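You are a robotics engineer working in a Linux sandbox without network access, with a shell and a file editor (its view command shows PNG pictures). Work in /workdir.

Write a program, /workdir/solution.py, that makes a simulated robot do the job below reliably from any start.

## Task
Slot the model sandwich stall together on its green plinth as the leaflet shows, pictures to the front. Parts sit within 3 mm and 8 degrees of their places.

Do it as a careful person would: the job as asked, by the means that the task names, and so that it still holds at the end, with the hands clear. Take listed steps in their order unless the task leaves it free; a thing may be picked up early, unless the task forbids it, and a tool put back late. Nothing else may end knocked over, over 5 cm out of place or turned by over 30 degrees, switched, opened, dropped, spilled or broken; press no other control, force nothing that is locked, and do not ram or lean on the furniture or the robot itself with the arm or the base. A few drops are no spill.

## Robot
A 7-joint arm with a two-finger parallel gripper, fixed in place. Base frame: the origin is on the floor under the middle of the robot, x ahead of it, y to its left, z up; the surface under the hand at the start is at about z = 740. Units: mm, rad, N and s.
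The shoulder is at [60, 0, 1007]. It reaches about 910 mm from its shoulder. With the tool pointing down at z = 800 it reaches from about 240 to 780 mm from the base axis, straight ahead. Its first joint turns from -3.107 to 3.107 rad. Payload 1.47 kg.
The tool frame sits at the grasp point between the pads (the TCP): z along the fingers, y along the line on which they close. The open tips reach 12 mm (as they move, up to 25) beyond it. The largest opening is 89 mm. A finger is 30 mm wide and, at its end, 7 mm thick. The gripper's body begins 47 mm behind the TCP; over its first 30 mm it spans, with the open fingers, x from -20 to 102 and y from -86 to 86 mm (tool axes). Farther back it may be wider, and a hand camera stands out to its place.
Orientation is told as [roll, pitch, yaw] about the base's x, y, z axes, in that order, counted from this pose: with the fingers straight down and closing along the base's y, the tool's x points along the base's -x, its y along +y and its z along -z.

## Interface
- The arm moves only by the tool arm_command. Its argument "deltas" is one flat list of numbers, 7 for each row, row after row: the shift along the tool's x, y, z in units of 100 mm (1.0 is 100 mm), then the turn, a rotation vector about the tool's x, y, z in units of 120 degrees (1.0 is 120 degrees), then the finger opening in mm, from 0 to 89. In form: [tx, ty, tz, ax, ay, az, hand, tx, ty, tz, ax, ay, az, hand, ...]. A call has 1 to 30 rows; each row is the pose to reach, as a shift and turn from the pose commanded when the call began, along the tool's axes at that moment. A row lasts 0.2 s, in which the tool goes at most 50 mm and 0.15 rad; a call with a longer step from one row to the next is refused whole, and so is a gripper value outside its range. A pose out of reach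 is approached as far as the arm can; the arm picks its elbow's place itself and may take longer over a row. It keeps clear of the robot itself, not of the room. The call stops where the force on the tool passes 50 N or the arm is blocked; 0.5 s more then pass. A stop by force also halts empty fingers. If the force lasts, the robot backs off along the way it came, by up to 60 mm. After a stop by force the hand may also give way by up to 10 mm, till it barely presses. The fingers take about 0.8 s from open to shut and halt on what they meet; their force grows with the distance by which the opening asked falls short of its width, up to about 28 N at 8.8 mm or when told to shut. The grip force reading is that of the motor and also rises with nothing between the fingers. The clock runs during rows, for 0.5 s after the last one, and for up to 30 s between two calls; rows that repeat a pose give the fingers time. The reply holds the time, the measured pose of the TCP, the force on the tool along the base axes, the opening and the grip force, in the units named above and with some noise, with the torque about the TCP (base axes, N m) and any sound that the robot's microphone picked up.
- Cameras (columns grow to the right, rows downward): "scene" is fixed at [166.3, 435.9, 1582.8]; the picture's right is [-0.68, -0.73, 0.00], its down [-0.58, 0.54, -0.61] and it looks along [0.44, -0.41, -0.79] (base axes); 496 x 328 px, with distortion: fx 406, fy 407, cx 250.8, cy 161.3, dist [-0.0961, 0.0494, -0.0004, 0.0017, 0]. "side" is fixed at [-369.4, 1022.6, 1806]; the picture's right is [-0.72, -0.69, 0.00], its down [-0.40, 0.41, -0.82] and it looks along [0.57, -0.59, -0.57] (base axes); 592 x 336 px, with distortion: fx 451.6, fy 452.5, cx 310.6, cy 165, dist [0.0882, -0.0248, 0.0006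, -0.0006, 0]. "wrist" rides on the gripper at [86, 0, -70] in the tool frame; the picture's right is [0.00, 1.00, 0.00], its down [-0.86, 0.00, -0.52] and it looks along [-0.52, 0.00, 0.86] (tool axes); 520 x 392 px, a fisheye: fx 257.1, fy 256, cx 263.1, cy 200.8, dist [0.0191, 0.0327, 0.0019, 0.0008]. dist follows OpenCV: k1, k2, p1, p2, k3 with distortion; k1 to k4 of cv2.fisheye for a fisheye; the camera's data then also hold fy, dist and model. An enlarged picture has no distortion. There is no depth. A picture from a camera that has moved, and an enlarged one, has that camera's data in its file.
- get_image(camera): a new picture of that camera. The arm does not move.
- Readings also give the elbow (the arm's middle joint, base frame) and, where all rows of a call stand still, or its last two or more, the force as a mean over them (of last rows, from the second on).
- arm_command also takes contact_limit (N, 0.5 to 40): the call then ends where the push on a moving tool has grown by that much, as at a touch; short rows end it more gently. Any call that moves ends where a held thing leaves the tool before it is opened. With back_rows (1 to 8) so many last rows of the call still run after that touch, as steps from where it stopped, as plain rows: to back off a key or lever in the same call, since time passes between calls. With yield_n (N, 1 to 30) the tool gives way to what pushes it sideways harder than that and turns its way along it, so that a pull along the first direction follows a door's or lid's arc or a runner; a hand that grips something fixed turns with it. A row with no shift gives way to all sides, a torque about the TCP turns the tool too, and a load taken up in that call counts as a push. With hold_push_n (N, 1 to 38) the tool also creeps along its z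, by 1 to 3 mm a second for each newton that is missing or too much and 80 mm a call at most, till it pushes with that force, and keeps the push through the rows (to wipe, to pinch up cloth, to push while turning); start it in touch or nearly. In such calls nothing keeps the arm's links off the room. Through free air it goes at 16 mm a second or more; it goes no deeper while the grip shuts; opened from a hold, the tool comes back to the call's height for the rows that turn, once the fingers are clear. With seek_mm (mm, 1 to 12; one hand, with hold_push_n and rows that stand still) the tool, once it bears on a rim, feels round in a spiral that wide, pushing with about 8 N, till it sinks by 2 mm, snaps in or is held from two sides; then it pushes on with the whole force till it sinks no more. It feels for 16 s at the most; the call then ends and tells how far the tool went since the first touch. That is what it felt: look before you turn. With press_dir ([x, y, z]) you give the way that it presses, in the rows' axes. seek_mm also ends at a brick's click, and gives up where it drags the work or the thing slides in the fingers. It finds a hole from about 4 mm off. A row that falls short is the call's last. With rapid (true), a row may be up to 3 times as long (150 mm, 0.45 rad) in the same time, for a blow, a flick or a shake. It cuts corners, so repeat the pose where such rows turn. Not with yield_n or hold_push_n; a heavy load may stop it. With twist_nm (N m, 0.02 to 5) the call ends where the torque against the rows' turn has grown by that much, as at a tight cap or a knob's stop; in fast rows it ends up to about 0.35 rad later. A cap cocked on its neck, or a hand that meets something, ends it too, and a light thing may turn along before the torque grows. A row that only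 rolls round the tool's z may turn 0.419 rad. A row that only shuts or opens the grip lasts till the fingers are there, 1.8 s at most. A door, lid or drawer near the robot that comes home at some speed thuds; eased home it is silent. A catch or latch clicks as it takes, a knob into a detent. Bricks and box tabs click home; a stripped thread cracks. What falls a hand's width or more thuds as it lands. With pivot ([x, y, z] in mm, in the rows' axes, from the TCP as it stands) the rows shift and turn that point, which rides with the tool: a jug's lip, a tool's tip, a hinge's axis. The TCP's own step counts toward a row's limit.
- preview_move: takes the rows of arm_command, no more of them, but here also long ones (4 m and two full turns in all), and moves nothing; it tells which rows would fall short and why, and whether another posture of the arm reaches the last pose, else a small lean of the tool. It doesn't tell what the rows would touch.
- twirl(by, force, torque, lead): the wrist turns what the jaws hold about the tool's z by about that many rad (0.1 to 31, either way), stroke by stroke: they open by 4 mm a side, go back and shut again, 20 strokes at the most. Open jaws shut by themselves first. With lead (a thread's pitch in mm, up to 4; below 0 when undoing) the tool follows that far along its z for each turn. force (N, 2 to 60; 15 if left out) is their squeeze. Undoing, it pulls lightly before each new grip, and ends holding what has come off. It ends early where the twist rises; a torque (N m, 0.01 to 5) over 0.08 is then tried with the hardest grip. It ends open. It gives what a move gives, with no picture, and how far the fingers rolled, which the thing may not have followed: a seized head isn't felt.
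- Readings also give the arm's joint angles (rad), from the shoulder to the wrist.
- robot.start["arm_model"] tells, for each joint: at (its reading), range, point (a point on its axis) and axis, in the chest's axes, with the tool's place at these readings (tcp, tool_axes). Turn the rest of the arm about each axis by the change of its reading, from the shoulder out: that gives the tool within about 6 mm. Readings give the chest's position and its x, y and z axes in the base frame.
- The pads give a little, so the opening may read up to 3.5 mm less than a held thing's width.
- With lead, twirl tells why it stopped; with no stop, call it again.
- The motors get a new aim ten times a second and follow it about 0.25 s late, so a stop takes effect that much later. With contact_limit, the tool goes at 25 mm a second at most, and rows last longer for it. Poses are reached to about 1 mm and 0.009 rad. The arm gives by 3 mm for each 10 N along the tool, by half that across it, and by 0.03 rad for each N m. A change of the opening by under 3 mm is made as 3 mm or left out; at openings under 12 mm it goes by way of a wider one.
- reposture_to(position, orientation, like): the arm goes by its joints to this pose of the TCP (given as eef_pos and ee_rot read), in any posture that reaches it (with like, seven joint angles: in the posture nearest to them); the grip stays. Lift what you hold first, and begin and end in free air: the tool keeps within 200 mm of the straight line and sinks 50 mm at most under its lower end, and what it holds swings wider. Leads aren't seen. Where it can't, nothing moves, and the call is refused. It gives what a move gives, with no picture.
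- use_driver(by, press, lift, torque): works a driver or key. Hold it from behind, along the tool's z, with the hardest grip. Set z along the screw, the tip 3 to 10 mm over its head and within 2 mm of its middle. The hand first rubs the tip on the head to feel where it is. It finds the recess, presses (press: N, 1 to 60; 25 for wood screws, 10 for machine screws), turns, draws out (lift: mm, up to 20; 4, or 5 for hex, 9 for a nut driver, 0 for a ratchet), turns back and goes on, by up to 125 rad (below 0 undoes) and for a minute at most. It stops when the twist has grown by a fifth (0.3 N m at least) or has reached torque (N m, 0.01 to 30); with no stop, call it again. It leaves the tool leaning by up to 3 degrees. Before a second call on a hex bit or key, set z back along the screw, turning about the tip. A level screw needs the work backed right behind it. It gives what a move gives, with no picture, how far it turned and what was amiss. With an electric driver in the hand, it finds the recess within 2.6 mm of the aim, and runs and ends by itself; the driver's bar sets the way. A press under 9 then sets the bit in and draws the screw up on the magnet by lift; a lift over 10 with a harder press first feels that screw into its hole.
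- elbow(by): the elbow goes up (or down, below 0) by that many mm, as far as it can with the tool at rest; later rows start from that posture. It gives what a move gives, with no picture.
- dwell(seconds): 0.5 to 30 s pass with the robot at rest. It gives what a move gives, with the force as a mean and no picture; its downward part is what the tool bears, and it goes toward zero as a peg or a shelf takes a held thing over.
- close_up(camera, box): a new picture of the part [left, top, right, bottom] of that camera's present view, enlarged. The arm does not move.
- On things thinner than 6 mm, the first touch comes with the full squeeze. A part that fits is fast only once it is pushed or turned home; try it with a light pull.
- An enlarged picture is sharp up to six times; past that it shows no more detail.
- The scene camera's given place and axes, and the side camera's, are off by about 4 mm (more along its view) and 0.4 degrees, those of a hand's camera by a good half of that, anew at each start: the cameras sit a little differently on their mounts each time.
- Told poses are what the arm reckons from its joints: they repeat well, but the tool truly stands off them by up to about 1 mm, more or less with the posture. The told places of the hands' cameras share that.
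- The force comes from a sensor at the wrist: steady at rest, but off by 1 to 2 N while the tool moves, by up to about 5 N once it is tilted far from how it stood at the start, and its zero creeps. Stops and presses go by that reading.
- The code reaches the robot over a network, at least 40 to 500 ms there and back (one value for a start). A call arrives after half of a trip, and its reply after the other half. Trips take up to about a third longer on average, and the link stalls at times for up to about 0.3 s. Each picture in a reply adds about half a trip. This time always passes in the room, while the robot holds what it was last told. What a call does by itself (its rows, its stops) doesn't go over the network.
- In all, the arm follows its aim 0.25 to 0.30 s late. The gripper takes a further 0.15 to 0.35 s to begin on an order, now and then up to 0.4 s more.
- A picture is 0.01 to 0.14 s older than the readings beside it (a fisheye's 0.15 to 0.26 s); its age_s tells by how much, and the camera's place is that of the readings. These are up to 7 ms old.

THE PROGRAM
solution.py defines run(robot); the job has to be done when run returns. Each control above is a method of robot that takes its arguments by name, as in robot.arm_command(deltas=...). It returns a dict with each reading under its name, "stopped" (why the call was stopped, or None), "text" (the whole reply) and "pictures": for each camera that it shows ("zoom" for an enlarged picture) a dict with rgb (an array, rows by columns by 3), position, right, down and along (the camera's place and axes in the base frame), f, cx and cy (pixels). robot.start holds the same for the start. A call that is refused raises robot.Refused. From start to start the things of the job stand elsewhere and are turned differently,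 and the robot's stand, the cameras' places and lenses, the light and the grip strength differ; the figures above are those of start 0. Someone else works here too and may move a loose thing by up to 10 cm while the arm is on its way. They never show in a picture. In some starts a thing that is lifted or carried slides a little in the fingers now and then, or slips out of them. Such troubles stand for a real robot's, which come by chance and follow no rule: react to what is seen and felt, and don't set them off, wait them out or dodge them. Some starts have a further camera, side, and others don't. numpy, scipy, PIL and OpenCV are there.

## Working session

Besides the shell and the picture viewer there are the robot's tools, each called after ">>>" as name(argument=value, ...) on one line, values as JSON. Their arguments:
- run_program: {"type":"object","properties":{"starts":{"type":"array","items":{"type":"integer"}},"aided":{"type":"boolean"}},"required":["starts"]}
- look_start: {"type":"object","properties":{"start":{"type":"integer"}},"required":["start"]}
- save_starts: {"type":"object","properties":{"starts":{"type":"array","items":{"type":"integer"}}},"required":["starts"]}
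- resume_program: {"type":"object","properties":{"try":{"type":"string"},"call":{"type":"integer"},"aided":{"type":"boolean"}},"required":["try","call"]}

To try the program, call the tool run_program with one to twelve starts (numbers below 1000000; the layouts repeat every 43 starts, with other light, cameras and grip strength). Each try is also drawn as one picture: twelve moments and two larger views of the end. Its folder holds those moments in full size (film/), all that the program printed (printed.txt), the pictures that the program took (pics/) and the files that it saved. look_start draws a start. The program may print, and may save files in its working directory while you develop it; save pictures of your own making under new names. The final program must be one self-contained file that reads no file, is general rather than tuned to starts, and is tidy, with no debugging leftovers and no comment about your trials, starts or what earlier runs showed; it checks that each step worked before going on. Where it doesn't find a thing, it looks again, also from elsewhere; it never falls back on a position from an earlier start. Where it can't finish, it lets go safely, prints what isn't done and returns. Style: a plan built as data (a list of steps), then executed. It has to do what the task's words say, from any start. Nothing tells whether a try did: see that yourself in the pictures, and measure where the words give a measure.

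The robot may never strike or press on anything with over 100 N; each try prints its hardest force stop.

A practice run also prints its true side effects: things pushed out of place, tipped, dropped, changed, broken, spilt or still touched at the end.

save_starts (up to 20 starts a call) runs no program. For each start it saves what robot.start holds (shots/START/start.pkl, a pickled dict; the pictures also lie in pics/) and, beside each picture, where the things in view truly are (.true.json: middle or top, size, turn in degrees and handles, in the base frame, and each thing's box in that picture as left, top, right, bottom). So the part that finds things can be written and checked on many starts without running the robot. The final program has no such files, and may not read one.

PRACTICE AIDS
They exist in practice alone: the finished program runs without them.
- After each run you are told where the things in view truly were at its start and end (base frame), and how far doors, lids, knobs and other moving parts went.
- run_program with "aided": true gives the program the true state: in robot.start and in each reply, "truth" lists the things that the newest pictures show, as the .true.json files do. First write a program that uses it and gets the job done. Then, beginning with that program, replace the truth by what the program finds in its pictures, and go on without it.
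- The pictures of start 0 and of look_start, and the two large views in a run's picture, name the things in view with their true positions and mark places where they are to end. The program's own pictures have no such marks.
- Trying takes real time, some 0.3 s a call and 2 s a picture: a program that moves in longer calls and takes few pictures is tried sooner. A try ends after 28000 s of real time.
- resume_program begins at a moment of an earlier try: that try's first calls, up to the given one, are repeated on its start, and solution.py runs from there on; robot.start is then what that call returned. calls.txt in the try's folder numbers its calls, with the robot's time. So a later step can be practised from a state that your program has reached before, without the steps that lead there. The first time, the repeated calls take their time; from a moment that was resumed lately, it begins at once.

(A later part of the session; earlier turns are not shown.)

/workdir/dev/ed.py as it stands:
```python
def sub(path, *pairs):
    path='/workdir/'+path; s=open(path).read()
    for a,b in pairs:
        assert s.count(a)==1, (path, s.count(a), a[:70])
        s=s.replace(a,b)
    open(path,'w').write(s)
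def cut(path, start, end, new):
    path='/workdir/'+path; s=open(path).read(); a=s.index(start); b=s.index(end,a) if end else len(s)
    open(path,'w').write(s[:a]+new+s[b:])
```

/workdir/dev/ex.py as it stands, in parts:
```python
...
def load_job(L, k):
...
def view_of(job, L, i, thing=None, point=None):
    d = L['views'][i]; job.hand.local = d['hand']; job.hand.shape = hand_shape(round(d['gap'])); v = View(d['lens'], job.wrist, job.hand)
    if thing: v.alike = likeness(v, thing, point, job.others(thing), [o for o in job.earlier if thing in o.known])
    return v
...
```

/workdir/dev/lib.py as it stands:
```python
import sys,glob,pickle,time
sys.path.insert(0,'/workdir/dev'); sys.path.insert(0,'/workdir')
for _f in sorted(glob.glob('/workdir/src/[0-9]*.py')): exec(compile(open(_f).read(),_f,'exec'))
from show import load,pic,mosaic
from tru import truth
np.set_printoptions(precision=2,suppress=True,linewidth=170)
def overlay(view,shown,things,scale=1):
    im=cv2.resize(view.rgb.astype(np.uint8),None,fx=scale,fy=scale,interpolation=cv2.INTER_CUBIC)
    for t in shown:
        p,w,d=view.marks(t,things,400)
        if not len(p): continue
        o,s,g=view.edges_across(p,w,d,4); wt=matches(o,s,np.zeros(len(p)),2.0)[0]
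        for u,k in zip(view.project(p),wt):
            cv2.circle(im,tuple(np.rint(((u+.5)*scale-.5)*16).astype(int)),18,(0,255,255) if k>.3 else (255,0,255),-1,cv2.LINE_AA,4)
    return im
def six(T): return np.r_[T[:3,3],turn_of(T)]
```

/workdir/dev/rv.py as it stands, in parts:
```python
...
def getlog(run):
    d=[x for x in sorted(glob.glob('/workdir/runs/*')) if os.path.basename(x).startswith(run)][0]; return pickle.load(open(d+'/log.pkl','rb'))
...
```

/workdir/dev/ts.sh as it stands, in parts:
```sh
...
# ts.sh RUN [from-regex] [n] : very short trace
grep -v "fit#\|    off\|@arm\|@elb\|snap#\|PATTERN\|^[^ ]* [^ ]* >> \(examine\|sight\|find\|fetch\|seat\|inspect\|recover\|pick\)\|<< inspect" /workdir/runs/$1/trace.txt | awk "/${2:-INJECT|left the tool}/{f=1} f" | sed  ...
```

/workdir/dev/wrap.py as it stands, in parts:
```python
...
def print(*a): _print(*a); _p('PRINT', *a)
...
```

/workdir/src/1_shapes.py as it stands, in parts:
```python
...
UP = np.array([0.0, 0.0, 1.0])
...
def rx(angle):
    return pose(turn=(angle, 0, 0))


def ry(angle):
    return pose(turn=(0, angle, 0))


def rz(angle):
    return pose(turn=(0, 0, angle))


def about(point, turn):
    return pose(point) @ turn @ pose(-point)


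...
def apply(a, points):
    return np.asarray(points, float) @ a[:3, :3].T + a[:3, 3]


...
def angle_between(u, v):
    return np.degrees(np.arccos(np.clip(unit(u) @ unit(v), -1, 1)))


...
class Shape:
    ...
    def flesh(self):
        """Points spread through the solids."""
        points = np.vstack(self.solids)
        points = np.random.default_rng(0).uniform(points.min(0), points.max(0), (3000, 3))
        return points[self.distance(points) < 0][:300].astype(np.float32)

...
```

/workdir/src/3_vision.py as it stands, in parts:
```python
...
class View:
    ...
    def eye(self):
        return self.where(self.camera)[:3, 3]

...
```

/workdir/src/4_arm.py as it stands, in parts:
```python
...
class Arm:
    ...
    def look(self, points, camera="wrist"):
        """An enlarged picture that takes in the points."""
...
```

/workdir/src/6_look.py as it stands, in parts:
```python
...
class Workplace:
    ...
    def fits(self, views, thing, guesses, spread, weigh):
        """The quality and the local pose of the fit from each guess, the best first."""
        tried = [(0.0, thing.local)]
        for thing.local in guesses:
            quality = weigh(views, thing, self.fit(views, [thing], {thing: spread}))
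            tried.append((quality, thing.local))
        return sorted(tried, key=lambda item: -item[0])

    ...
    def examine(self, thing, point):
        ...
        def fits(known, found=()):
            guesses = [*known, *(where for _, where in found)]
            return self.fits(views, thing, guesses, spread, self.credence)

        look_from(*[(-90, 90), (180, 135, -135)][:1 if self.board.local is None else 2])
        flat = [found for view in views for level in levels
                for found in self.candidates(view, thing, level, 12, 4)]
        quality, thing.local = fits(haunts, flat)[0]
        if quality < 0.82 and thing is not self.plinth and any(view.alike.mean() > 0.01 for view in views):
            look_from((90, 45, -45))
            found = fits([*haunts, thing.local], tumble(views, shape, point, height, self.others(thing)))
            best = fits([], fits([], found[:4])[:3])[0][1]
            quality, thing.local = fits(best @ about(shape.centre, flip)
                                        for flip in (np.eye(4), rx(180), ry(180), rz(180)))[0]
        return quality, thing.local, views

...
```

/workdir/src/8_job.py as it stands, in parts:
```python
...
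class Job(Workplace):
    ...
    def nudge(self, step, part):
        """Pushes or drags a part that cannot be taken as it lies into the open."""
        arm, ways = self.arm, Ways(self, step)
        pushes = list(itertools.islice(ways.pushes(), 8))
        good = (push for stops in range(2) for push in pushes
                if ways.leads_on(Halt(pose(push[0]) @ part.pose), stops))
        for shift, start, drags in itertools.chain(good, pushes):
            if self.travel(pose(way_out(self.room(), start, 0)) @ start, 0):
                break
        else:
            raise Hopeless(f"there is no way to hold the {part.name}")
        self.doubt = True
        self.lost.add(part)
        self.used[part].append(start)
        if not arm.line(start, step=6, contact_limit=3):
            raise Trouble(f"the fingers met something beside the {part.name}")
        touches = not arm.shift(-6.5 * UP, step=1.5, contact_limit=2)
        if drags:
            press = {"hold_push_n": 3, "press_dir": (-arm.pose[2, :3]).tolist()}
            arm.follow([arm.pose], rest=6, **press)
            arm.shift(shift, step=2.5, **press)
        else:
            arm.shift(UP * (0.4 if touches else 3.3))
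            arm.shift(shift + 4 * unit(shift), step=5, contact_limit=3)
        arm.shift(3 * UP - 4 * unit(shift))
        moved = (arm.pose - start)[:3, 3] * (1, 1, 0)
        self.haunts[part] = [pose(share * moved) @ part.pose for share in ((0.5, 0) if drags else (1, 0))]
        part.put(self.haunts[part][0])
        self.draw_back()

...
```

```bash
cd /workdir; sed -n 260,415p src/3_vision.py
```

```text
    result[(sizes > 1000) & (points[:, 2] > BENCH + 6)] = 0
    return cv2.resize(result.reshape(rows.shape), tuple(view.size), interpolation=cv2.INTER_NEAREST)


def likeness(view, thing, point, others, earlier):
    """How much each pixel is new to the picture, or else stands out, and has the thing's tint."""
    odd = standing_out(view, 2 * thing.shape.radius * view.lens["f"] / norm(point - view.eye))
    if earlier:
        changed = changes(view, others, earlier)
        odd = np.where(changed < 0, 0.3 + 0.4 * odd, changed)
    if thing.name not in TINTS:
        return odd
    tint = np.array(TINTS[thing.name])
    return odd * np.exp(-((tints(view) - tint) ** 2).sum(2) / (0.35 + 0.3 * norm(tint)) ** 2)


def pattern(view, thing, others):
    """How strong a pattern the near face of a plate shows, and how squarely it is seen."""
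    eye = apply(inv(thing.pose), view.eye)
    points = thing.shape.centre + corners(np.arange(-50, 50.1), (0,), np.arange(-50, 50.1))
    face = (thing.shape.distance(points) < 0).reshape(101, 101)
    points = apply(thing.pose, points + (0, 1.5 * np.sign(eye[1]), 0))
    seen = view.inside(view.project(points), 2) & ~view.hidden(points, thing, others)
    seen = ~maximum_filter(~(face & seen.reshape(101, 101)), 7)
    if seen.sum() < 100:
        return 0.0, 0.0
    logs = view.sample(view.logs, points).reshape(101, 101, 3)
    ground = gaussian_filter(logs * seen[..., None], (3, 3, 0))[seen]
    detail = logs[seen] - ground / gaussian_filter(seen * 1.0, 3)[seen, None]
    square = abs(unit(eye - thing.shape.centre)[1]) * seen.sum() / (~maximum_filter(~face, 7)).sum()
    return np.percentile(norm(detail, axis=1), 85), square


def search(view, shape, rests, places, gap, most):
    """Scores and poses, that gap apart, for a shape in one of the rests at one of the places."""
    camera, alike = view.where(view.camera), view.alike
    places = places[view.inside(view.project(places), 3)]
    if not len(places):
        return []
    scale = view.lens["f"] / np.median(norm(places - view.eye, axis=1))
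    maps = edge_maps(view, max(1, round(scale * max(1.5, shape.radius / 25))))

    def lookup(points):
        found = np.rint(pixels(view.lens, points)).astype(int)
        return np.clip(found, 0, view.size - 1).T[::-1]

    seen = apply(inv(camera), places).astype(np.float32)
    promise = cv2.blur(alike, (int(2 * scale * shape.radius) | 1,) * 2)[tuple(lookup(seen))]
    keep = promise > 0.1 * min(0.3, promise.max())
    places, seen = places[keep], seen[keep]
    cells = np.unique(np.floor(places[:, :2] / 120), axis=0, return_inverse=True)[1].ravel()
    found = []
    for cell, rest in itertools.product(np.unique(cells), rests):
        here = np.flatnonzero(cells == cell)
        middle, turn = places[here].mean(0), (rest[:3, :3].T @ camera[:3, :3]).astype(np.float32)
        origins = seen[here, None] + (rest[:3, 3] @ camera[:3, :3]).astype(np.float32)
        body = alike[tuple(lookup(origins + shape.flesh[:40] @ turn))].mean(0)
        good = np.argsort(-body)[:400]
        eye = apply(inv(rest), view.eye - middle)
        marks = shape.marks(eye)
        marks = marks[::max(1, len(marks) // 160)]
        marks = marks[shape.entry(eye, marks[:, :3], -0.15) == 1]
        points = middle + apply(rest, marks[:, :3])
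        ways = view.project(points + marks[:, 3:6] @ rest[:3, :3].T) - view.project(points)
        bins = np.rint(np.arctan2(ways[:, 1], ways[:, 0]) * 8 / np.pi).astype(int) % 8
        rows, columns = lookup(origins[good] + marks[:, :3].astype(np.float32) @ turn)
        score = np.average(maps[bins[:, None], rows, columns], 0, norm(ways, axis=1)) * body[good]
        found += [(score[k], pose(places[here[good[k]]]) @ rest) for k in np.argsort(-score)[:2]]
    return distinct(shape, found, gap, most)


def distinct(shape, found, gap, most):
    """The best of the scores and poses, each that gap from the better ones."""
    best = []
    for score, where in sorted(found, key=lambda item: -item[0]):
        if len(best) < most and all(mismatch(shape, where, other) > gap for _, other in best):
            best.append((score, where))
    return best


def carve(views, places, things):
    """For places in space, how much all views show a new thing there, and an edge of it."""
    body, rim = np.ones((2, len(places)), np.float32)
    for view in views:
        scale = view.lens["f"] / norm(places.mean(0) - view.eye)
        edges = np.clip(edge_maps(view, max(1, round(0.8 * scale))).max(0), 0, 1)
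        body *= view.sample(maximum_filter(view.alike, round(2 * scale)), places) ** (2 / len(views))
        rim *= view.sample(edges + 0.05, places) ** (1 / len(views))
    for some, thing in itertools.product(np.array_split(np.flatnonzero(body > 0.03), 20), things):
        inside = thing.shape.distance(apply(inv(thing.pose), places[some])) < -1.5
        body[some[inside]] = 0
    return body, rim * np.sqrt(body)


def tumble(views, shape, point, height, things):
    """Scores and poses, in any attitude over the point, that fill what looks like the shape."""
    random, reach = np.random.default_rng(0), round(shape.radius / 2 + 17)
    steps, low = np.arange(2 * reach), point - (2 * reach, 2 * reach, 20)
    levels = np.arange(max(reach, height // 2 + 8) + 20)
    places = low + 2 * np.stack(np.meshgrid(steps, steps, levels, indexing="ij"), -1)
    volumes = [v.reshape(places.shape[:3]) for v in carve(views, places.reshape(-1, 3), things)]
    marks = shape.fixed_marks[:, :3]
    probes = [(p - shape.centre).astype(np.float32)
              for p in (shape.flesh[:40], marks[random.permutation(len(marks))[:80]])]

    def score(centres, turns, slack):
        turns, total = turns.as_matrix().astype(np.float32), np.ones(len(centres))
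        starts = (centres - low + 3).astype(np.float32)
        for volume, points in zip(volumes, probes):
            volume = gaussian_filter(maximum_filter(volume, 2 * slack + 1), 0.5 + slack / 2)
            volume = np.pad(volume, 1)
            for some in np.array_split(np.arange(len(centres)), len(centres) // 3000):
                cells = (starts[some, None] + points @ turns[some].transpose(0, 2, 1)) / 2
                cells = np.ravel_multi_index(cells.astype(int).T, volume.shape, mode="clip")
                total[some] *= volume.ravel()[cells].mean(0)
        return total

    weights = gaussian_filter(volumes[1] ** 2, shape.radius / 8).ravel().astype(float) + 1e-12
    centres = places.reshape(-1, 3)[random.choice(len(weights), 60000, p=weights / weights.sum())]
    turns = Rotation.from_quat(random.normal(size=(60000, 4)))
    best = np.argsort(-score(centres, turns, 2))[:300]
    for scatter in np.geomspace(7, 0.7, 12):
        steps = (scatter * random.normal(size=(300, 30, 6)) * np.linspace(0, 1, 30)[:, None]).reshape(-1, 6)
        best = np.repeat(best, 30)
        centres = centres[best] + steps[:, :3]
        turns = Rotation.from_rotvec(steps[:, 3:] * 1.3 / shape.radius) * turns[best]
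        scores = score(centres, turns, int(scatter / 2.5))
        best = scores.reshape(300, 30).argmax(1) + 30 * np.arange(300)
    found = [(scores[k], pose(centres[k], turns[k].as_rotvec(degrees=True)) @ pose(-shape.centre))
             for k in best]
    return distinct(shape, found, 8, 10)


def mismatch(shape, a, b):
    """How far apart the ends of a shape are in two poses, whichever way it faces."""
    x = 0 if shape.profile else shape.radius
    points = shape.centre + corners((-x, x), (0,), (-shape.radius, shape.radius)) * 0.7
    return min(norm(apply(a, points) - apply(b @ rz(turn), points), axis=1).max() for turn in (0, 180))


def lying(shape, rests, step):
    """The shape in those rests, turned all round, on z = 0 with its centre over the origin."""
    result = []
    for tilt, spin in rests:
        turned_so = rx(tilt) @ ry(spin)
        x, y, _ = apply(turned_so, shape.centre)
        rest = at(-x, -y, -apply(turned_so, shape.skin)[:, 2].min()) @ turned_so
        alike = shape.profile and abs(rest[2, 2]) > 0.99
        result += [rz(turn) @ rest for turn in range(0, 1 if alike else 360, step)]
    return result


def grid(centre, reach, step):
    """A level square of points round the centre."""
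    steps = np.arange(-reach, reach + 0.1, step)
    return centre + corners(steps, steps, (0,))
```

```bash
cd /workdir/dev; export OMP_NUM_THREADS=1 OPENBLAS_NUM_THREADS=1; awk -F'[][ ]' '($2>=288 && $2<=319)' ../runs/053_start251/trace.txt | grep "@arm\|<< exam\|PRINT" | sed 's/array//g; s/np.float64//g; s/  */ /g' | cut -c1-120; python3 rv.py 053_start251 4 400 v16 52.0 52.1 50.1 v90 v91 v92 v93
```

```text
[288 838] @arm 16 [ 720.2 -218.1 905.6] [ 0.3 0. 179.7] F [0.1 0.2 0. ] g 0.0 17.9 j3 0.728 
[290 849] @arm 23 [ 742.7 -222.9 908.8] [ 0. -12.2 45.1] F [ 0.1 0.3 -0.1] g 0.0 18.0 j3 0.529 
[291 849] << examine (([ 746.41, -219.06, 755.06]), (0.04), ([ 747.39, -232.63, 790.63])) cpu 16.3
[292 867] @arm 30 [ 742.3 -222.7 890.3] [ 6.7 3. 171.8] F [0. 0.3 0. ] g 0.0 17.6 j3 0.656 
[293 872] @arm 21 [ 747.3 -222.6 906.4] [ 0.2 -19.9 -90.1] F [ 0.3 0.2 -0.2] g 0.0 18.1 j3 0.653 
[295 880] @arm 11 [ 743.2 -244.2 908.2] [ 0.1 -12. -45.3] F [0.2 0.4 0. ] g 0.0 17.9 j3 0.904 
[296 880] << examine (([ 746.84, -248.94, 755.06]), (0.08), ([ 790.53, -180.8 , 772.88])) cpu 11.4
[298 892] @arm 12 [ 619.2 -150.8 1003.5] [ 0.2 0. -89.9] F [0.1 0.1 0.1] g 0.0 18.2 j3 1.052 
[301 908] @arm 8 [ 620.4 -314.7 973.4] [ 0.1 -20.1 -90.1] F [ 0.1 0.2 -0.2] g 0.0 18.1 j3 -0.012 
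[303 922] @arm 15 [ 620.2 100. 1020. ] [ -0.1 0.1 -90. ] F [0.3 0.1 0. ] g 0.0 17.7 j3 0.255 
[305 937] @arm 16 [ 390.3 -148.9 988.1] [ 0.2 0.2 179.9] F [ 0. -0.1 0. ] g 0.0 18.1 j3 -0.054 
[307 950] @arm 18 [ 390.5 -400.4 987.2] [ 0. 0.5 -90.1] F [0.3 0. 0.3] g 0.0 17.4 j3 -0.415 
[309 964] @arm 24 [389.1 100.6 984.8] [ 0.2 0. -179.9] F [ 0.1 -0.2 0.1] g 0.0 17.6 j3 0.295 
[310 966] @arm 5 [390.1 99.8 988.4] [ 0.2 0. -179.9] F [0. 0.1 0. ] g 0.0 18.1 j3 0.293 
[312 982] @arm 16 [620.1 350.8 988.3] [ 0.1 0. -90. ] F [ 0.2 -0.2 0.1] g 0.0 18.0 j3 0.403 
[313 982] << examine (([752. , 462. , 754.95]), 0.0, ([ 746.41, -219.06, 786.53])) cpu 0.8
[313 982] << examine (([728. , 534. , 754.95]), 0.0, ([ 746.41, -219.06, 786.53])) cpu 0.9
[313 982] << examine (([804. , 498. , 754.95]), 0.0, ([ 746.41, -219.06, 786.53])) cpu 0.8
[314 995] @arm 16 [390.1 350.1 987.9] [ 0.1 0.3 -179.9] F [0.1 0.1 0.2] g 0.0 18.2 j3 0.305 
[315 995] PRINT Trouble: the parasol was not found.
[316 1012] @arm 5 [390.2 350.2 987.9] [ 0.1 0.3 -179.9] F [0. 0. 0.1] g 0.0 18.2 j3 0.305 
[317 1014] @arm 4 [390.2 350.2 987.9] [ 0.1 0.3 -179.9] F [ 0. -0.1 0.3] g 0.0 17.5 j3 0.305 
[318 1016] @arm 8 cont=10 [ 390.1 350.4 1018.3] [ 0.1 0.3 -179.9] F [-0.1 -0.1 -0.1] g 0.0 17.8 j3 0.305 
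[319 1022] @arm 20 [ 599.7 12.4 1010.6] [ -0.5 0. -90.3] F [0. 0. 0.2] g 0.0 18.1 j3 0.031 
[319 1022] PRINT Not fitted: parasol, chalkboard.
[319 1022] PRINT calls 319 time 1021.5 pics 104 cpu 295
```

View /workdir/m.png

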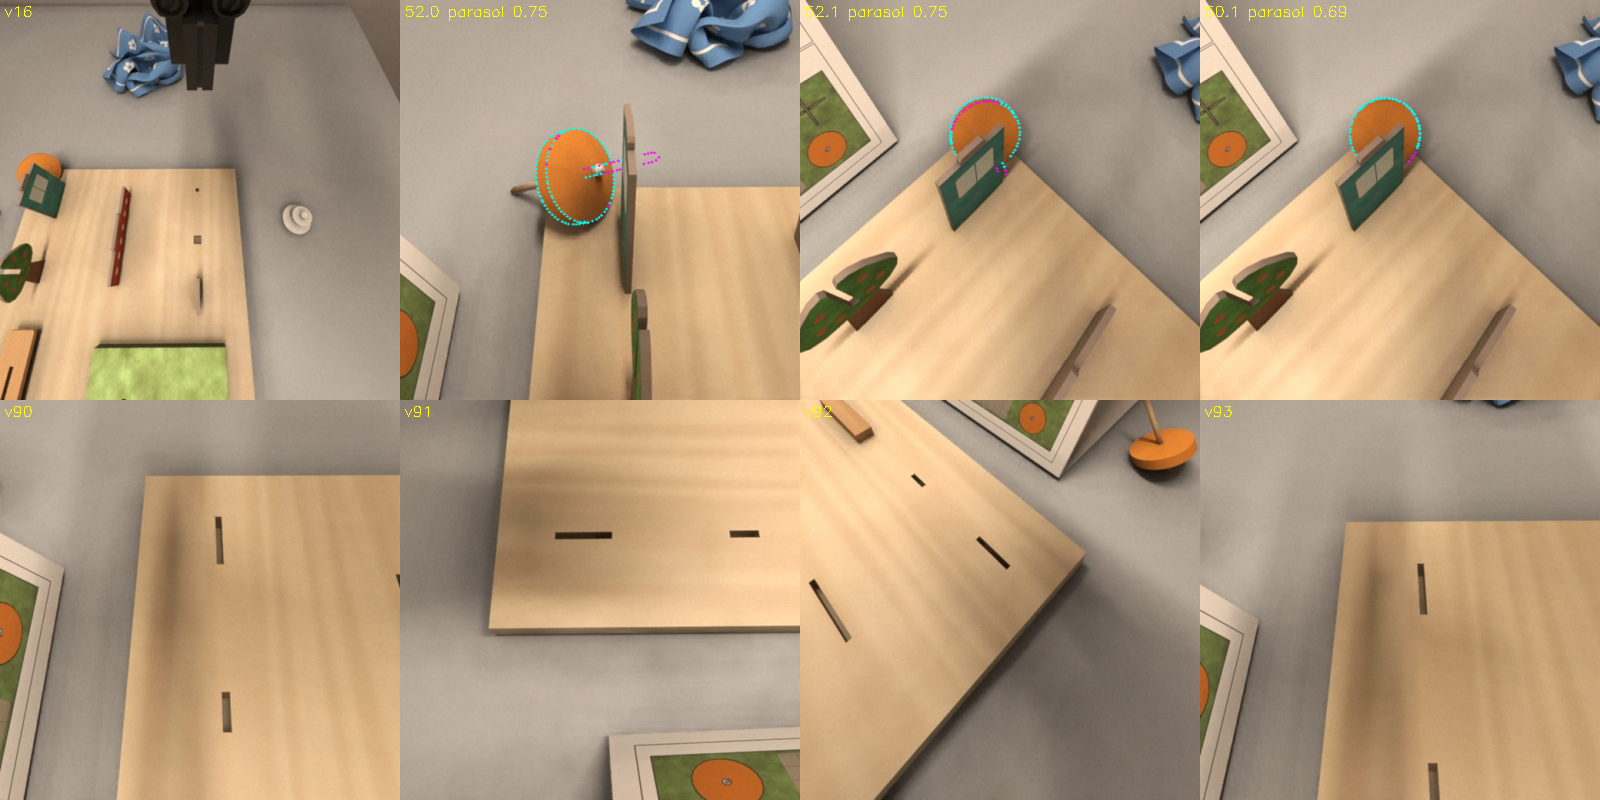

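```bash
cd /workdir; cat > /tmp/ed2.py <<'EOF'
import sys; sys.path.insert(0,'/workdir/dev')
from ed import *
sub('src/6_look.py',
('''            quality, thing.local = fits(best @ about(shape.centre, flip)
                                        for flip in (np.eye(4), rx(180), ry(180), rz(180)))[0]
''','''            pivots = [shape.centre] + [shape.flesh.mean(0)] * bool(shape.profile)
            flips = [about(pivot, turn(180)) for pivot in pivots for turn in (rx, ry, rz)]
            quality, thing.local = fits(best @ flip for flip in (np.eye(4), *flips))[0]
'''))
sub('src/8_job.py',
('''        """Pushes or drags a part that cannot be taken as it lies into the open."""
''','''        """Pushes or drags a part that cannot be taken as it lies into the open, after a fresh look."""
        if part not in self.haunts:
            self.haunts[part] = [part.pose]
            return self.lost.add(part)
'''))
EOF
python3 /tmp/ed2.py; cd dev; export OMP_NUM_THREADS=1 OPENBLAS_NUM_THREADS=1; cat > /tmp/t.py <<'EOF'
import sys; sys.path.insert(0,'/workdir/dev')
from ex import *
L=getlog('053_start251'); job=load_job(L,0); p=job.things['parasol']; job.lost.add(p); job.earlier=[]
print(p.shape.flesh.mean(0),job.things['table'].shape.flesh.mean(0))
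best=p.local; point=np.array([747.78,-258.28,786.62])
views=[view_of(job,L,i,p,point) for i in (17,18)]
for q,loc in job.fits(views,p,[best@about(p.shape.flesh.mean(0),t(180)) for t in (rx,ry)]+[best],(3,3,3,5,5,5),job.credence): print(round(q,2),apply(loc,p.shape.centre),angle_between(loc[:3,2],UP))
EOF
python3 /tmp/t.py; cd ..;  grep -n "dark tree" runs/053_start222/trace.txt | grep "<<\|PRINT\|>> \(fetch\|seat\)" | cut -c1-100; awk '/>> fetch dark tree/{f=1} /does not go in/{if(f)exit} f' runs/053_start222/trace.txt | grep "off!\|<< fetch\|dark tree:" | sed 's/  */ /g' | cut -c1-110 | head -60
```

```text
[ 0.03  0.28 57.37] [-0.23 -1.22 16.18]
0.82 [ 770.65 -262.44  764.64] 51.37263443026585
0.82 [ 770.66 -262.45  764.67] 51.39943395478894
0.74 [ 746.84 -248.94  786.52] 128.58758931107153
0.0 [ 746.84 -248.94  786.53] 128.60774992371856
529:[173 435] >> fetch dark tree
539:[179 452] >> seat dark tree
784:[281 592] PRINT Trouble: the dark tree does not go in.
789:[283 596] >> seat dark tree
991:[376 716] PRINT Trouble: the dark tree does not go in.
1073:[396 770] >> fetch dark tree
1085:[404 791] >> seat dark tree
1149:[433 875] << seat (True, ('dark tree',), (66, 28, 0), array([0., 0., 0.])) cpu 3.7
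1474:[533 1154] << inspect back wall [-0.1  0.1 -0.1] 0.0; left wall [ 0.   0.5 -0.1] 0.2; right wal
[175 442] fit#235 v[63] q=0.78 dark tree:[ 0.1 -0.66 0.01 -0.37 -0.01 -0.41]
[179 452] << fetch (array([-0., 0., 61., 0., -0., 0.]), 3, np.False_) cpu 1.9
[184 461] fit#238 v[64, 65] q=0.58 dark tree:[ 1.2 -0.17 0.39 -0.17 0.65 0.15]
[184 461] fit#239 v[64, 65] q=0.57 dark tree:[ 0.88 -0.22 -1.04 -0.27 -0.6 0.16]
[184 461] fit#240 v[64, 65] q=0.49 dark tree:[-1.63 -0.31 -1.23 -0.3 1.19 0.07]
[184 461] fit#241 v[64, 65] q=0.79 dark tree:[-0.33 -0.73 -0.29 -1.22 -0.95 -0.19]
[184 461] fit#242 v[64] q=0.85 dark tree:[-0. 0. 0. -0.11 0. 0.05]
[190 472] off! [ 0.3 -0.07 14.5 -0. 0.21 0.14]
[192 472] fit#245 v[66, 67] q=0.67 dark tree:[ 1.18 0.21 -1.34 0.35 -1.02 -0.29]
[192 472] fit#246 v[66, 67] q=0.68 dark tree:[ 0.94 0.26 -0.03 0.33 -1.56 -0.26]
[192 472] fit#247 v[66, 67] q=0.61 dark tree:[ 0.75 0.3 0.6 0.22 -1.86 -0.21]
[192 472] fit#248 v[66, 67] q=0.63 dark tree:[-1.96 0.13 0.09 -0.29 1.16 0.26]
[192 472] fit#249 v[66, 67] q=0.67 dark tree:[ 0.44 -0.03 -0.77 0.14 -0.1 -0.24]
[192 472] fit#250 v[66, 67] q=0.65 dark tree:[-0.29 0.07 -0.8 -0.08 -1.46 0.22]
[192 472] fit#251 v[66, 67] q=0.59 dark tree:[ 0.09 0.17 -0.79 -0.06 0.96 0.15]
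[192 472] fit#252 v[66, 67] q=0.61 dark tree:[-0.07 0.3 -0.56 0.4 0.76 -0.25]
[192 472] fit#253 v[66, 67] q=0.69 dark tree:[ 0.08 0.23 0.53 0.39 -0.91 -0.26]
[192 472] fit#254 v[66, 67] q=0.62 dark tree:[-3.72 0.19 -0.53 0.28 0.57 -0.23]
[192 472] fit#255 v[66, 67] q=0.68 dark tree:[-2.52 0.12 1.11 0.26 -0.01 -0.25]
[192 472] fit#256 v[66, 67] q=0.66 dark tree:[ 1.25 0.14 1.09 0.23 0.46 -0.18]
[192 472] fit#257 v[66, 67] q=0.68 dark tree:[-0.45 -0.03 -0.11 -0.14 -0.35 0.22]
[192 472] fit#258 v[66, 67] q=0.57 dark tree:[ 0.62 0.09 -0.43 -0.08 -0.07 0.29]
[192 472] fit#259 v[66, 67] q=0.50 dark tree:[ 1.69 0.34 -0.18 -0.08 -1.74 0.25]
[192 472] fit#260 v[66, 67] q=0.61 dark tree:[ 0.22 0.45 -0.37 0.41 1.21 -0.2 ]
[192 472] fit#261 v[66, 67] q=0.43 dark tree:[-0.72 0.33 -0.47 0.25 0.84 -0.13]
[192 472] fit#262 v[66, 67] q=0.47 dark tree:[-0.4 0.1 -0.97 0.27 0.89 -0.1 ]
[192 472] fit#263 v[66, 67] q=0.56 dark tree:[-2.02 0.04 -1.48 -0.13 -1.38 -0.07]
[192 472] fit#264 v[66, 67] q=0.63 dark tree:[-0.75 -0.24 0.6 -0.26 -1.72 0.39]
[192 472] fit#265 v[66, 67] q=0.70 dark tree:[ 0.12 -0.14 -0.36 -0.09 1.21 0.35]
[192 472] fit#266 v[66, 67] q=0.69 dark tree:[-1.69 0.04 -0.35 0.25 -0.85 -0.13]
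[192 472] fit#267 v[66, 67] q=0.85 dark tree:[-3.15 0.08 -1.02 0.37 -0.06 -0.37]
[192 472] fit#268 v[66, 67] q=0.80 dark tree:[-1.27 0.14 -0.84 0.44 0.21 -0.4 ]
[192 472] fit#269 v[66, 67] q=0.56 dark tree:[ 1.09 0.14 -0.09 -0.14 0.88 -0.01]
[192 472] fit#270 v[66, 67] q=0.60 dark tree:[-0.37 0.14 -0.49 -0.15 0.71 0.01]
[192 472] fit#271 v[66, 67] q=0.61 dark tree:[ 1.33 0.17 -0.23 -0.15 1.28 -0.11]
[192 472] fit#272 v[66] q=0.94 dark tree:[-0.02 -0.03 0. 0.04 0. -0.14]
[195 482] off! [ 0.36 0.84 12.49 0.09 -0.3 -0.19]
[197 482] fit#275 v[68, 69] q=0.84 dark tree:[-0.49 -0.03 -0.41 -0. 1.86 -0.11]
[197 482] fit#276 v[68, 69] q=0.82 dark tree:[-1.03 -0.02 0.82 0. -0.68 -0.14]
[197 482] fit#277 v[68, 69] q=0.80 dark tree:[-1.55 -0. 1.72 -0.01 -1.92 -0.14]
[197 482] fit#278 v[68, 69] q=0.62 dark tree:[-1.21 0.01 1.18 0.03 0.42 -0.16]
[197 482] fit#279 v[68] q=0.94 dark tree:[-0. -0. 0. 0.01 0.01 -0.03]
[200 487] off! [-0.11 0.42 12.43 -0.09 0.31 0.26]
[207 496] off! [ 0.4 -0.08 12.29 0.24 0.03 0.28]
[211 501] off! [-0.6 -0.09 12.14 -0.04 0.37 0.25]
[214 506] off! [ 0.23 -0.12 12.35 0.03 -0.26 -0.29]
[219 512] off! [ 0.38 -0.08 12.13 -0.04 0.31 0.13]
[221 512] fit#282 v[70, 71] q=0.87 dark tree:[-0.07 -0.01 -0.3 0.06 0.63 -0.08]
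[221 512] fit#283 v[70, 71] q=0.84 dark tree:[-1.35 -0.01 0.96 0.04 0.43 -0.05]
[221 512] fit#284 v[70, 71] q=0.80 dark tree:[-0.54 0. 3. 0.01 -0.72 -0.04]
[221 512] fit#285 v[70, 71] q=0.70 dark tree:[-1.13 -0. 1.76 -0.03 -0.13 -0.06]
[221 512] fit#286 v[70] q=0.95 dark tree:[ 0. -0. 0. 0. -0.01 -0.01]
[224 517] off! [ 0.25 -0.31 12.13 -0.01 -0.21 -0.06]
[231 527] off! [-0.45 0.19 12.13 -0.01 -0.21 -0.06]
[238 536] off! [ 0.45 -0.01 12.03 -0.01 -0.21 -0.06]
[241 540] off! [-0.05 -0.81 12.13 -0.01 -0.21 -0.06]
[248 550] off! [ 0.55 0.19 12.23 -0.01 -0.21 -0.06]
[254 558] off! [ 1.05 1.59 12.03 -0.01 -0.21 -0.06]
[256 558] fit#289 v[72, 73] q=0.86 dark tree:[-0.04 -0.03 0.77 -0.06 -0.44 0.09]
[256 558] fit#290 v[72, 73] q=0.80 dark tree:[-1.39 -0.02 1.66 -0.06 0.17 0.05]
```

```bash
cd /workdir; awk -F'[][ ]' '($2>=396 && $2<=433)' runs/053_start222/trace.txt | grep "off!\|<< fetch\|let go" | sed 's/  */ /g' | cut -c1-110; awk '/>> fetch sign/{f=1} /<< seat \(True, \(.roof/{if(f)exit} f' runs/053_start223/trace.txt | grep "off!\|<< fetch\|PRINT" | sed 's/  */ /g' | cut -c1-90 | awk 'NR<9 || NR>18' | head -30; cd dev; export OMP_NUM_THREADS=1; python3 rv.py 053_start222 3 520 242 272 286 283.1 284.0 284.1
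```

```text
[404 791] << fetch (array([ -0., 30., 51., -30., -30., -86.]), 48, np.True_) cpu 1.4
[412 813] off! [ 0.38 -0.71 -0.06 -0.2 -0.14 0.2 ]
[412 813] let go: off [ 0.36 -0.67 -0.06 -0.2 -0.14 0.2 ]
[424 845] << fetch (array([ 21., -0., 67., 0., -0., 180.]), 3, np.False_) cpu 6.4
[431 870] off! [-0.25 -0.18 0.26 0.39 0.21 0. ]
[431 870] let go: off [-0.38 0.06 0.26 0.39 0.21 0. ]
[164 374] << fetch (array([-0., 0., 37., 0., -0., 0.]), 3, np.False_) cpu 2.2
[169 385] off! [-0.34 0.46 2.13 0.13 0.17 -0.16]
[175 392] off! [-0.54 0.51 2.49 0.07 0.12 0.21]
[180 397] off! [-0.54 0.12 2.39 -0.05 0.12 0.21]
[183 401] off! [ 0.26 0.52 2.29 -0.05 0.12 0.21]
[188 407] off! [-0.74 -0.18 2.49 -0.05 0.12 0.21]
[195 415] off! [ 0.16 -0.39 2.19 0.07 0.12 0.21]
[202 423] off! [-0.14 -0.08 2.29 -0.05 0.12 0.21]
[257 486] off! [-1.51 1.12 2.88 -0.14 0.05 -0.21]
[258 487] PRINT Trouble: the sign does not go in.
[269 505] off! [ 0.77 0.4 2.38 -0.2 -0.08 0.04]
[298 578] << fetch (array([-0., 0., 37., 0., -0., 0.]), 3, np.False_) cpu 0.5
[308 593] off! [ 0.17 0.43 11.59 -0.15 -0.18 -0.17]
[313 598] off! [-0.33 -0.17 2.08 0.05 -0.13 -0. ]
[319 604] off! [-0.31 0.17 2.34 -0.28 -0.05 0.02]
[323 608] off! [ 0.58 0.77 2.04 -0.28 -0.05 0.02]
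[330 616] off! [-0.51 -0.04 1.94 -0.28 -0.05 0.02]
[333 620] off! [ 0.29 0.17 2.04 -0.28 -0.05 0.02]
[336 624] off! [-0.01 0.37 2.04 -0.28 -0.05 0.02]
```

View /workdir/m.png

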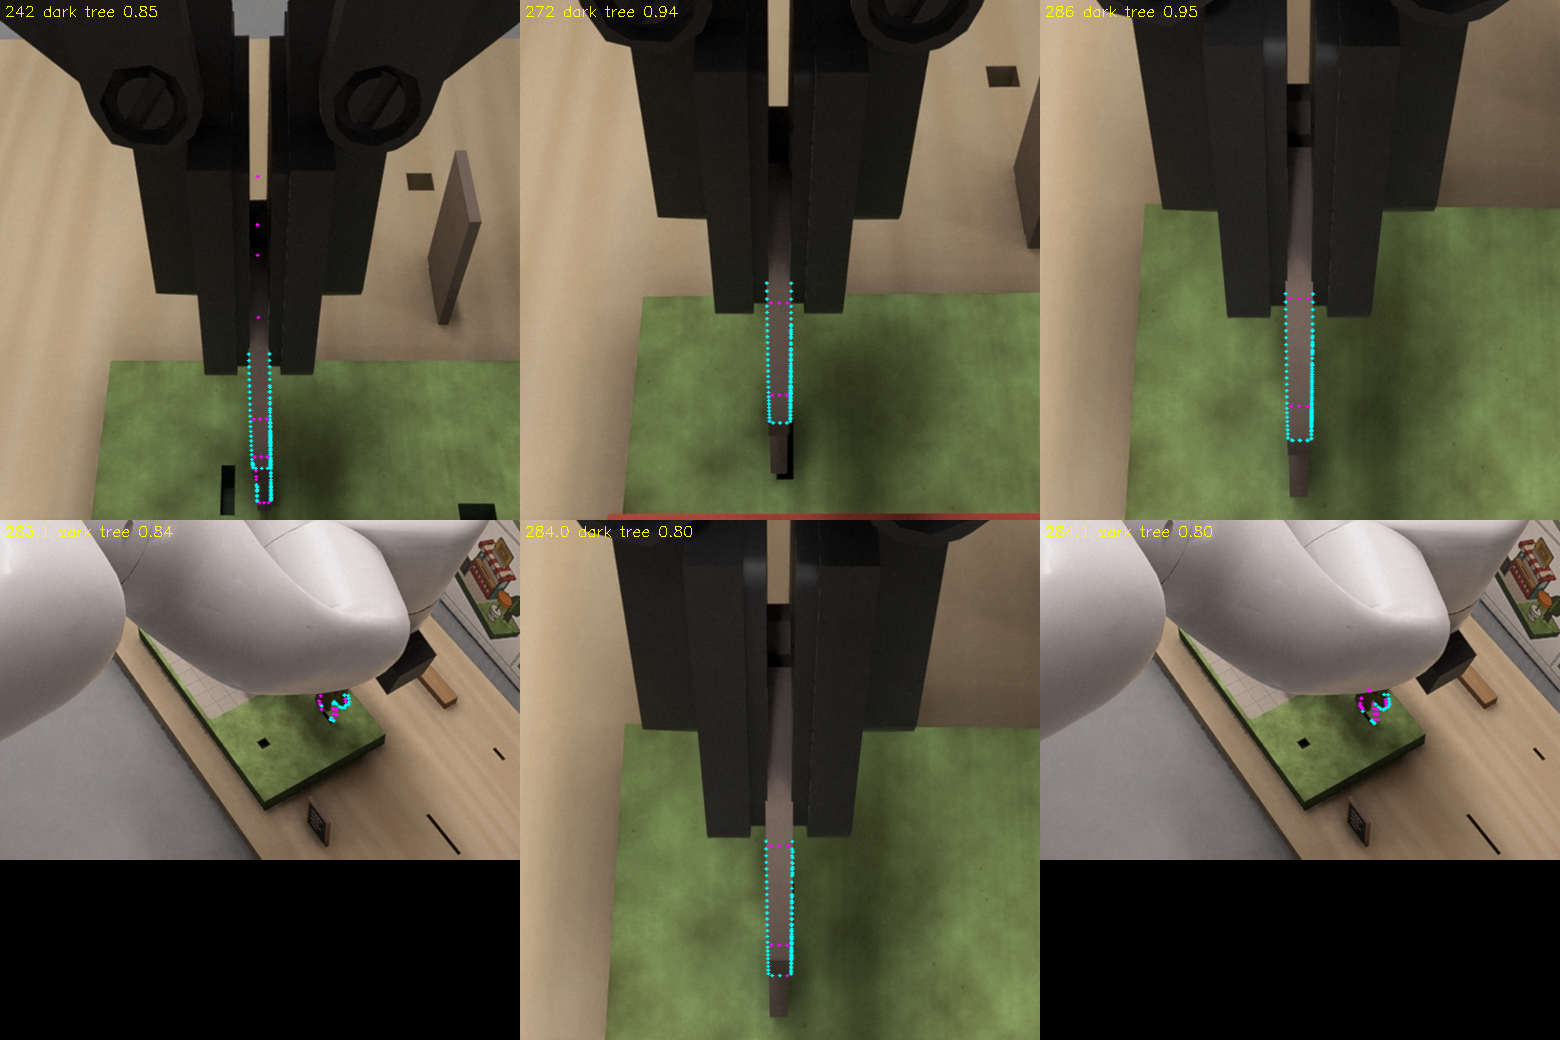

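```bash
cd /workdir; awk -F'[][ ]' '($2>=145 && $2<=170) || ($2>=265 && $2<=275) || ($2>=335 && $2<=375)' runs/053_start223/trace.txt | grep "off!\|<< \|PRINT\|let go\|roof:\|stopped in" | grep -v "q=0.[0-5]" | sed 's/  */ /g; s/array//g' | cut -c1-140 | head -70
```

```text
[148 340] << fetch (([-0., 0., 31., 0., -0., 0.]), 13, np.False_) cpu 2.5
[151 345] fit#173 v[53, 54] q=0.88 roof:[-0.31 0.01 0.25 0.05 0.03 -0.03]
[151 345] fit#174 v[53, 54] q=0.88 roof:[-0.27 0.01 4.2 0.06 0.03 -0.03]
[151 345] fit#175 v[53, 54] q=0.88 roof:[-0.24 0.02 8.15 0.06 0.03 -0.03]
[151 345] fit#177 v[53] q=0.93 roof:[-0. -0.02 -0.02 0.07 -0.04 0. ]
[153 353] @arm 8 cont=4 [568.5 154.6 877.3] [ 0. 0.2 -89.9] F [-0.5 -0.3 0.7] g 12.9 25.9 j3 0.192 stopped in row 8: the force on the tool c
[153 353] off! [-0.23 0.42 -0.08 0.03 0.22 0.02]
[153 353] let go: off [-0.21 0.42 -0.07 0.03 0.22 0.02]
[155 358] << seat (True, ('left wall', 'right wall'), (-40, 17.5, 74), ([0., 0., 0.])) cpu 2.8
[157 358] fit#179 v[55, 56] q=0.89 roof:[ 0.18 0.29 0.28 -0.06 -0.12 0.1 ]
[157 358] fit#180 v[55, 56] q=0.89 roof:[ 0.18 0.29 0.28 -0.06 -0.12 0.1 ]
[157 358] fit#181 v[55, 56] q=0.72 roof:[ 1.99 0.63 1.14 0.08 -1.13 0.23]
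[157 358] fit#182 v[55, 56] q=0.89 roof:[ 0.16 0.63 0.27 -0.07 -0.12 0.22]
[157 358] fit#183 v[55, 56] q=0.63 roof:[-0.8 0.64 0.35 -0.07 -0.27 0.22]
[164 374] << fetch (([-0., 0., 37., 0., -0., 0.]), 3, np.False_) cpu 2.2
[167 379] fit#187 v[58] q=0.98 roof:[-0.74 -0.01 -0.03 -0. -0.03 0.08]
[167 379] fit#188 v[58] q=0.98 roof:[-0.77 -0.01 -0.03 -0.02 -0.06 0.08]
[167 379] fit#189 v[58] q=0.87 roof:[-0.06 0.6 0.03 -0.03 -0.03 0.3 ]
[167 379] fit#190 v[58] q=0.98 roof:[-0.51 0.62 0.02 -0.02 -0.08 0.29]
[167 379] fit#191 v[58] q=0.88 roof:[ 0.08 0.65 0.03 -0.04 -0.01 0.28]
[169 385] @arm 10 cont=4 [569.1 153.9 896.3] [ 0.1 -0.4 -89.9] F [-0.3 0.1 0.8] g 2.8 22.4 j3 0.202 stopped in row 9: the force on the tool 
[169 385] off! [-0.34 0.46 2.13 0.13 0.17 -0.16]
[269 505] @arm 11 cont=4 [600.5 -87.3 793. ] [ -0.3 1. -90.1] F [-0.4 -0.2 0.7] g 2.8 23.2 j3 0.063 stopped in row 8: the force on the tool 
[269 505] off! [ 0.77 0.4 2.38 -0.2 -0.08 0.04]
[269 505] let go: off [ 0.76 0.44 2.38 -0.2 -0.08 0.04]
[271 510] << seat (True, ('board',), (200, 5, 0), ([0., 0., 0.])) cpu 1.8
[275 517] << examine (([599.95, -84.44, 755.32]), 0.84, ([600.2 , -86.51, 765.67])) cpu 7.6
[336 624] @arm 4 cont=4 [569.8 150.8 895.1] [ -0.3 -0.4 -90.5] F [-0.5 0.1 0.8] g 2.8 22.7 j3 0.239 stopped in row 4: the force on the tool 
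[336 624] off! [-0.01 0.37 2.04 -0.28 -0.05 0.02]
[338 624] fit#338 v[82] q=0.88 roof:[ 0.05 0.2 0. 0.01 -0.01 0.19]
[338 624] fit#339 v[82] q=0.88 roof:[ 0.05 0.2 0.01 -0.02 -0.01 0.19]
[338 624] fit#340 v[82] q=0.84 roof:[ 0.02 1.13 0.02 0. -0.01 -0.01]
[338 624] fit#341 v[82] q=0.88 roof:[ 0.09 1.12 0.02 0.01 -0.01 -0.01]
[338 624] fit#342 v[82] q=0.88 roof:[-0.04 1.13 0.02 -0.01 -0.01 -0.02]
[338 624] let go: off [-0.11 0.14 1.31 -0.37 0.84 -0.13]
[340 629] << seat (True, ('roof',), (-40, 17.5, 87.5), ([0., 0., 0.])) cpu 5.7
[349 651] << fetch (([ 0., -0., 61., 0., -0., 180.]), 3, np.False_) cpu 2.6
[356 662] @arm 10 cont=4 [577.7 47.7 832.4] [-0.5 0.7 90.2] F [-0.2 -0.3 0.7] g 2.8 23.0 j3 -0.272 stopped in row 10: the force on the tool 
[356 662] off! [-0.68 -0.04 -0.32 0.29 -0.06 0.11]
[356 662] let go: off [-0.69 -0.09 -0.33 0.29 -0.06 0.11]
[358 667] << seat (True, ('plinth',), (66, 28, 0), ([0., 0., 0.])) cpu 1.5
[366 683] << fetch (([ 21., -0., 67., 0., -0., 180.]), 3, np.False_) cpu 3.4
[374 707] @arm 30 cont=4 [597.8 47.3 838.8] [ 0.2 1. 179.9] F [-0.5 -0.2 0.9] g 2.8 23.2 j3 -0.061 stopped in row 30: the force on the tool 
[374 707] off! [ 0.58 -0.41 -0.43 0.01 0.12 0.03]
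[374 707] let go: off [ 0.51 -0.41 -0.43 0.01 0.12 0.03]
```

```bash
cd /workdir; awk -F'[][ ]' '($2>=158 && $2<=177) || ($2>=290 && $2<=315)' runs/053_start223/trace.txt | grep "sign:\|off!\|@arm 4 \|@arm 8 cont=12" | sed 's/  */ /g; s/array//g' | cut -c1-110 | head -50; cd dev; python3 rv.py 053_start223 4 390 $(awk -F'[][ ]' '($2>=167 && $2<=173)' ../runs/053_start223/trace.txt | grep "sign:" | grep "v\[[0-9]*, " | awk '{print $3}' | sed 's/fit#//' | sed -n '1p;5p' | awk '{printf "%s.0 %s.1 ",$1,$1}')
```

```text
[158 363] @arm 4 [568.2 154.2 918. ] [ 0. 0.2 -89.9] F [-0.5 0.1 -0.3] g 13.3 0.1 j3 0.197 
[160 366] fit#184 v[57] q=0.88 sign:[ 0.08 0.38 0.03 0.01 -0. -0.02]
[163 372] @arm 4 [514.4 315.3 792.6] [ 0. 0.3 -90. ] F [-0.5 0. -0.1] g 2.8 22.4 j3 0.26 
[164 374] @arm 8 cont=12 [514.7 315.9 817.2] [ 0. 0.3 -90. ] F [-0.7 0.1 -0.6] g 2.8 23.3 j3 0.274 
[167 379] fit#192 v[58, 59] q=0.84 sign:[-2.03 -0.08 1.99 0.05 0.97 -0.03]
[167 379] fit#193 v[58, 59] q=0.82 sign:[-1.31 -0.07 4.85 0.02 0.48 -0.02]
[167 379] fit#194 v[58, 59] q=0.60 sign:[-1.14 -0.02 1.5 0.05 -0.25 0.09]
[167 379] fit#195 v[58, 59] q=0.54 sign:[-0.66 -0.01 1.07 -0.01 0.12 0.08]
[167 379] fit#196 v[58] q=0.88 sign:[ 0.05 -0.01 -0. 0.01 -0. -0.01]
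[169 385] off! [-0.34 0.46 2.13 0.13 0.17 -0.16]
[171 385] fit#204 v[60, 61] q=0.86 sign:[-0.12 0.02 0.38 -0.01 -0.7 0.06]
[171 385] fit#205 v[60, 61] q=0.85 sign:[-0.37 0.03 3.22 -0.05 0.85 0.07]
[171 385] fit#206 v[60, 61] q=0.63 sign:[-0.32 0.02 2.02 -0.16 1.95 0.07]
[171 385] fit#207 v[60, 61] q=0.48 sign:[ 0.48 0.01 2.49 -0.09 1.44 -0.01]
[171 385] fit#208 v[60] q=0.88 sign:[ 0.04 0.01 -0. 0.01 -0.01 0.03]
[175 392] off! [-0.54 0.51 2.49 0.07 0.12 0.21]
[292 564] @arm 4 [558.5 98.2 999.2] [ -0.2 -10. 120.3] F [-0.2 -0.4 0.2] g 12.9 0.1 j3 -0.075 
[294 570] fit#299 v[75] q=0.87 sign:[ 0.23 -0.13 0.04 -0.03 -0.01 -0.05]
[297 576] @arm 4 [600.3 -87.1 791.7] [ 0. -0.3 -90.1] F [-0.8 -0.1 0.5] g 2.8 23.0 j3 0.051 
[298 578] @arm 8 cont=12 [600.6 -86.8 815.9] [ 0. -0.3 -90.1] F [-0.2 -0.3 -0.2] g 2.8 22.9 j3 0.054 
[302 584] fit#307 v[76, 77] q=0.85 sign:[-2.13 -0.05 2.58 0.07 0.84 0.03]
[302 584] fit#308 v[76, 77] q=0.84 sign:[-1.57 -0.06 5.54 0.03 0.89 -0.01]
[302 584] fit#309 v[76, 77] q=0.63 sign:[-2.58 0.01 -0.21 0.03 0.64 0.13]
[302 584] fit#310 v[76, 77] q=0.61 sign:[-1.68 0.02 2.57 0.02 1.28 0.09]
[302 584] fit#311 v[76] q=0.88 sign:[ 0.02 -0.01 -0. 0. -0.02 -0.01]
[308 593] off! [ 0.17 0.43 11.59 -0.15 -0.18 -0.17]
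[310 593] fit#319 v[78, 79] q=0.88 sign:[ 0.18 0.05 0.09 0.04 -1.24 0.06]
[310 593] fit#320 v[78, 79] q=0.85 sign:[0.33 0.03 3.33 0.01 0.07 0.03]
[310 593] fit#321 v[78, 79] q=0.71 sign:[-0. 0.07 3.87 -0.09 1.36 0.12]
[310 593] fit#322 v[78, 79] q=0.49 sign:[-0.41 -0.01 0.39 -0.14 0.69 0.08]
[310 593] fit#323 v[78] q=0.92 sign:[ 0.04 0.01 0. 0.01 -0. 0.02]
[313 598] off! [-0.33 -0.17 2.08 0.05 -0.13 -0. ]
[315 598] fit#331 v[80, 81] q=0.87 sign:[-0.08 -0.05 -0.04 -0.06 0.73 -0.06]
[315 598] fit#332 v[80, 81] q=0.87 sign:[ 0.08 -0.04 3.33 -0.08 1.2 -0.06]
[315 598] fit#333 v[80, 81] q=0.62 sign:[ 0.12 0. 1.34 -0.11 -0.14 0.01]
[315 598] fit#334 v[80, 81] q=0.54 sign:[ 0.41 0.01 2.88 -0.09 0.21 -0.01]
[315 598] fit#335 v[80] q=0.89 sign:[ 0.03 -0.02 0. -0.01 -0. -0.03]
```

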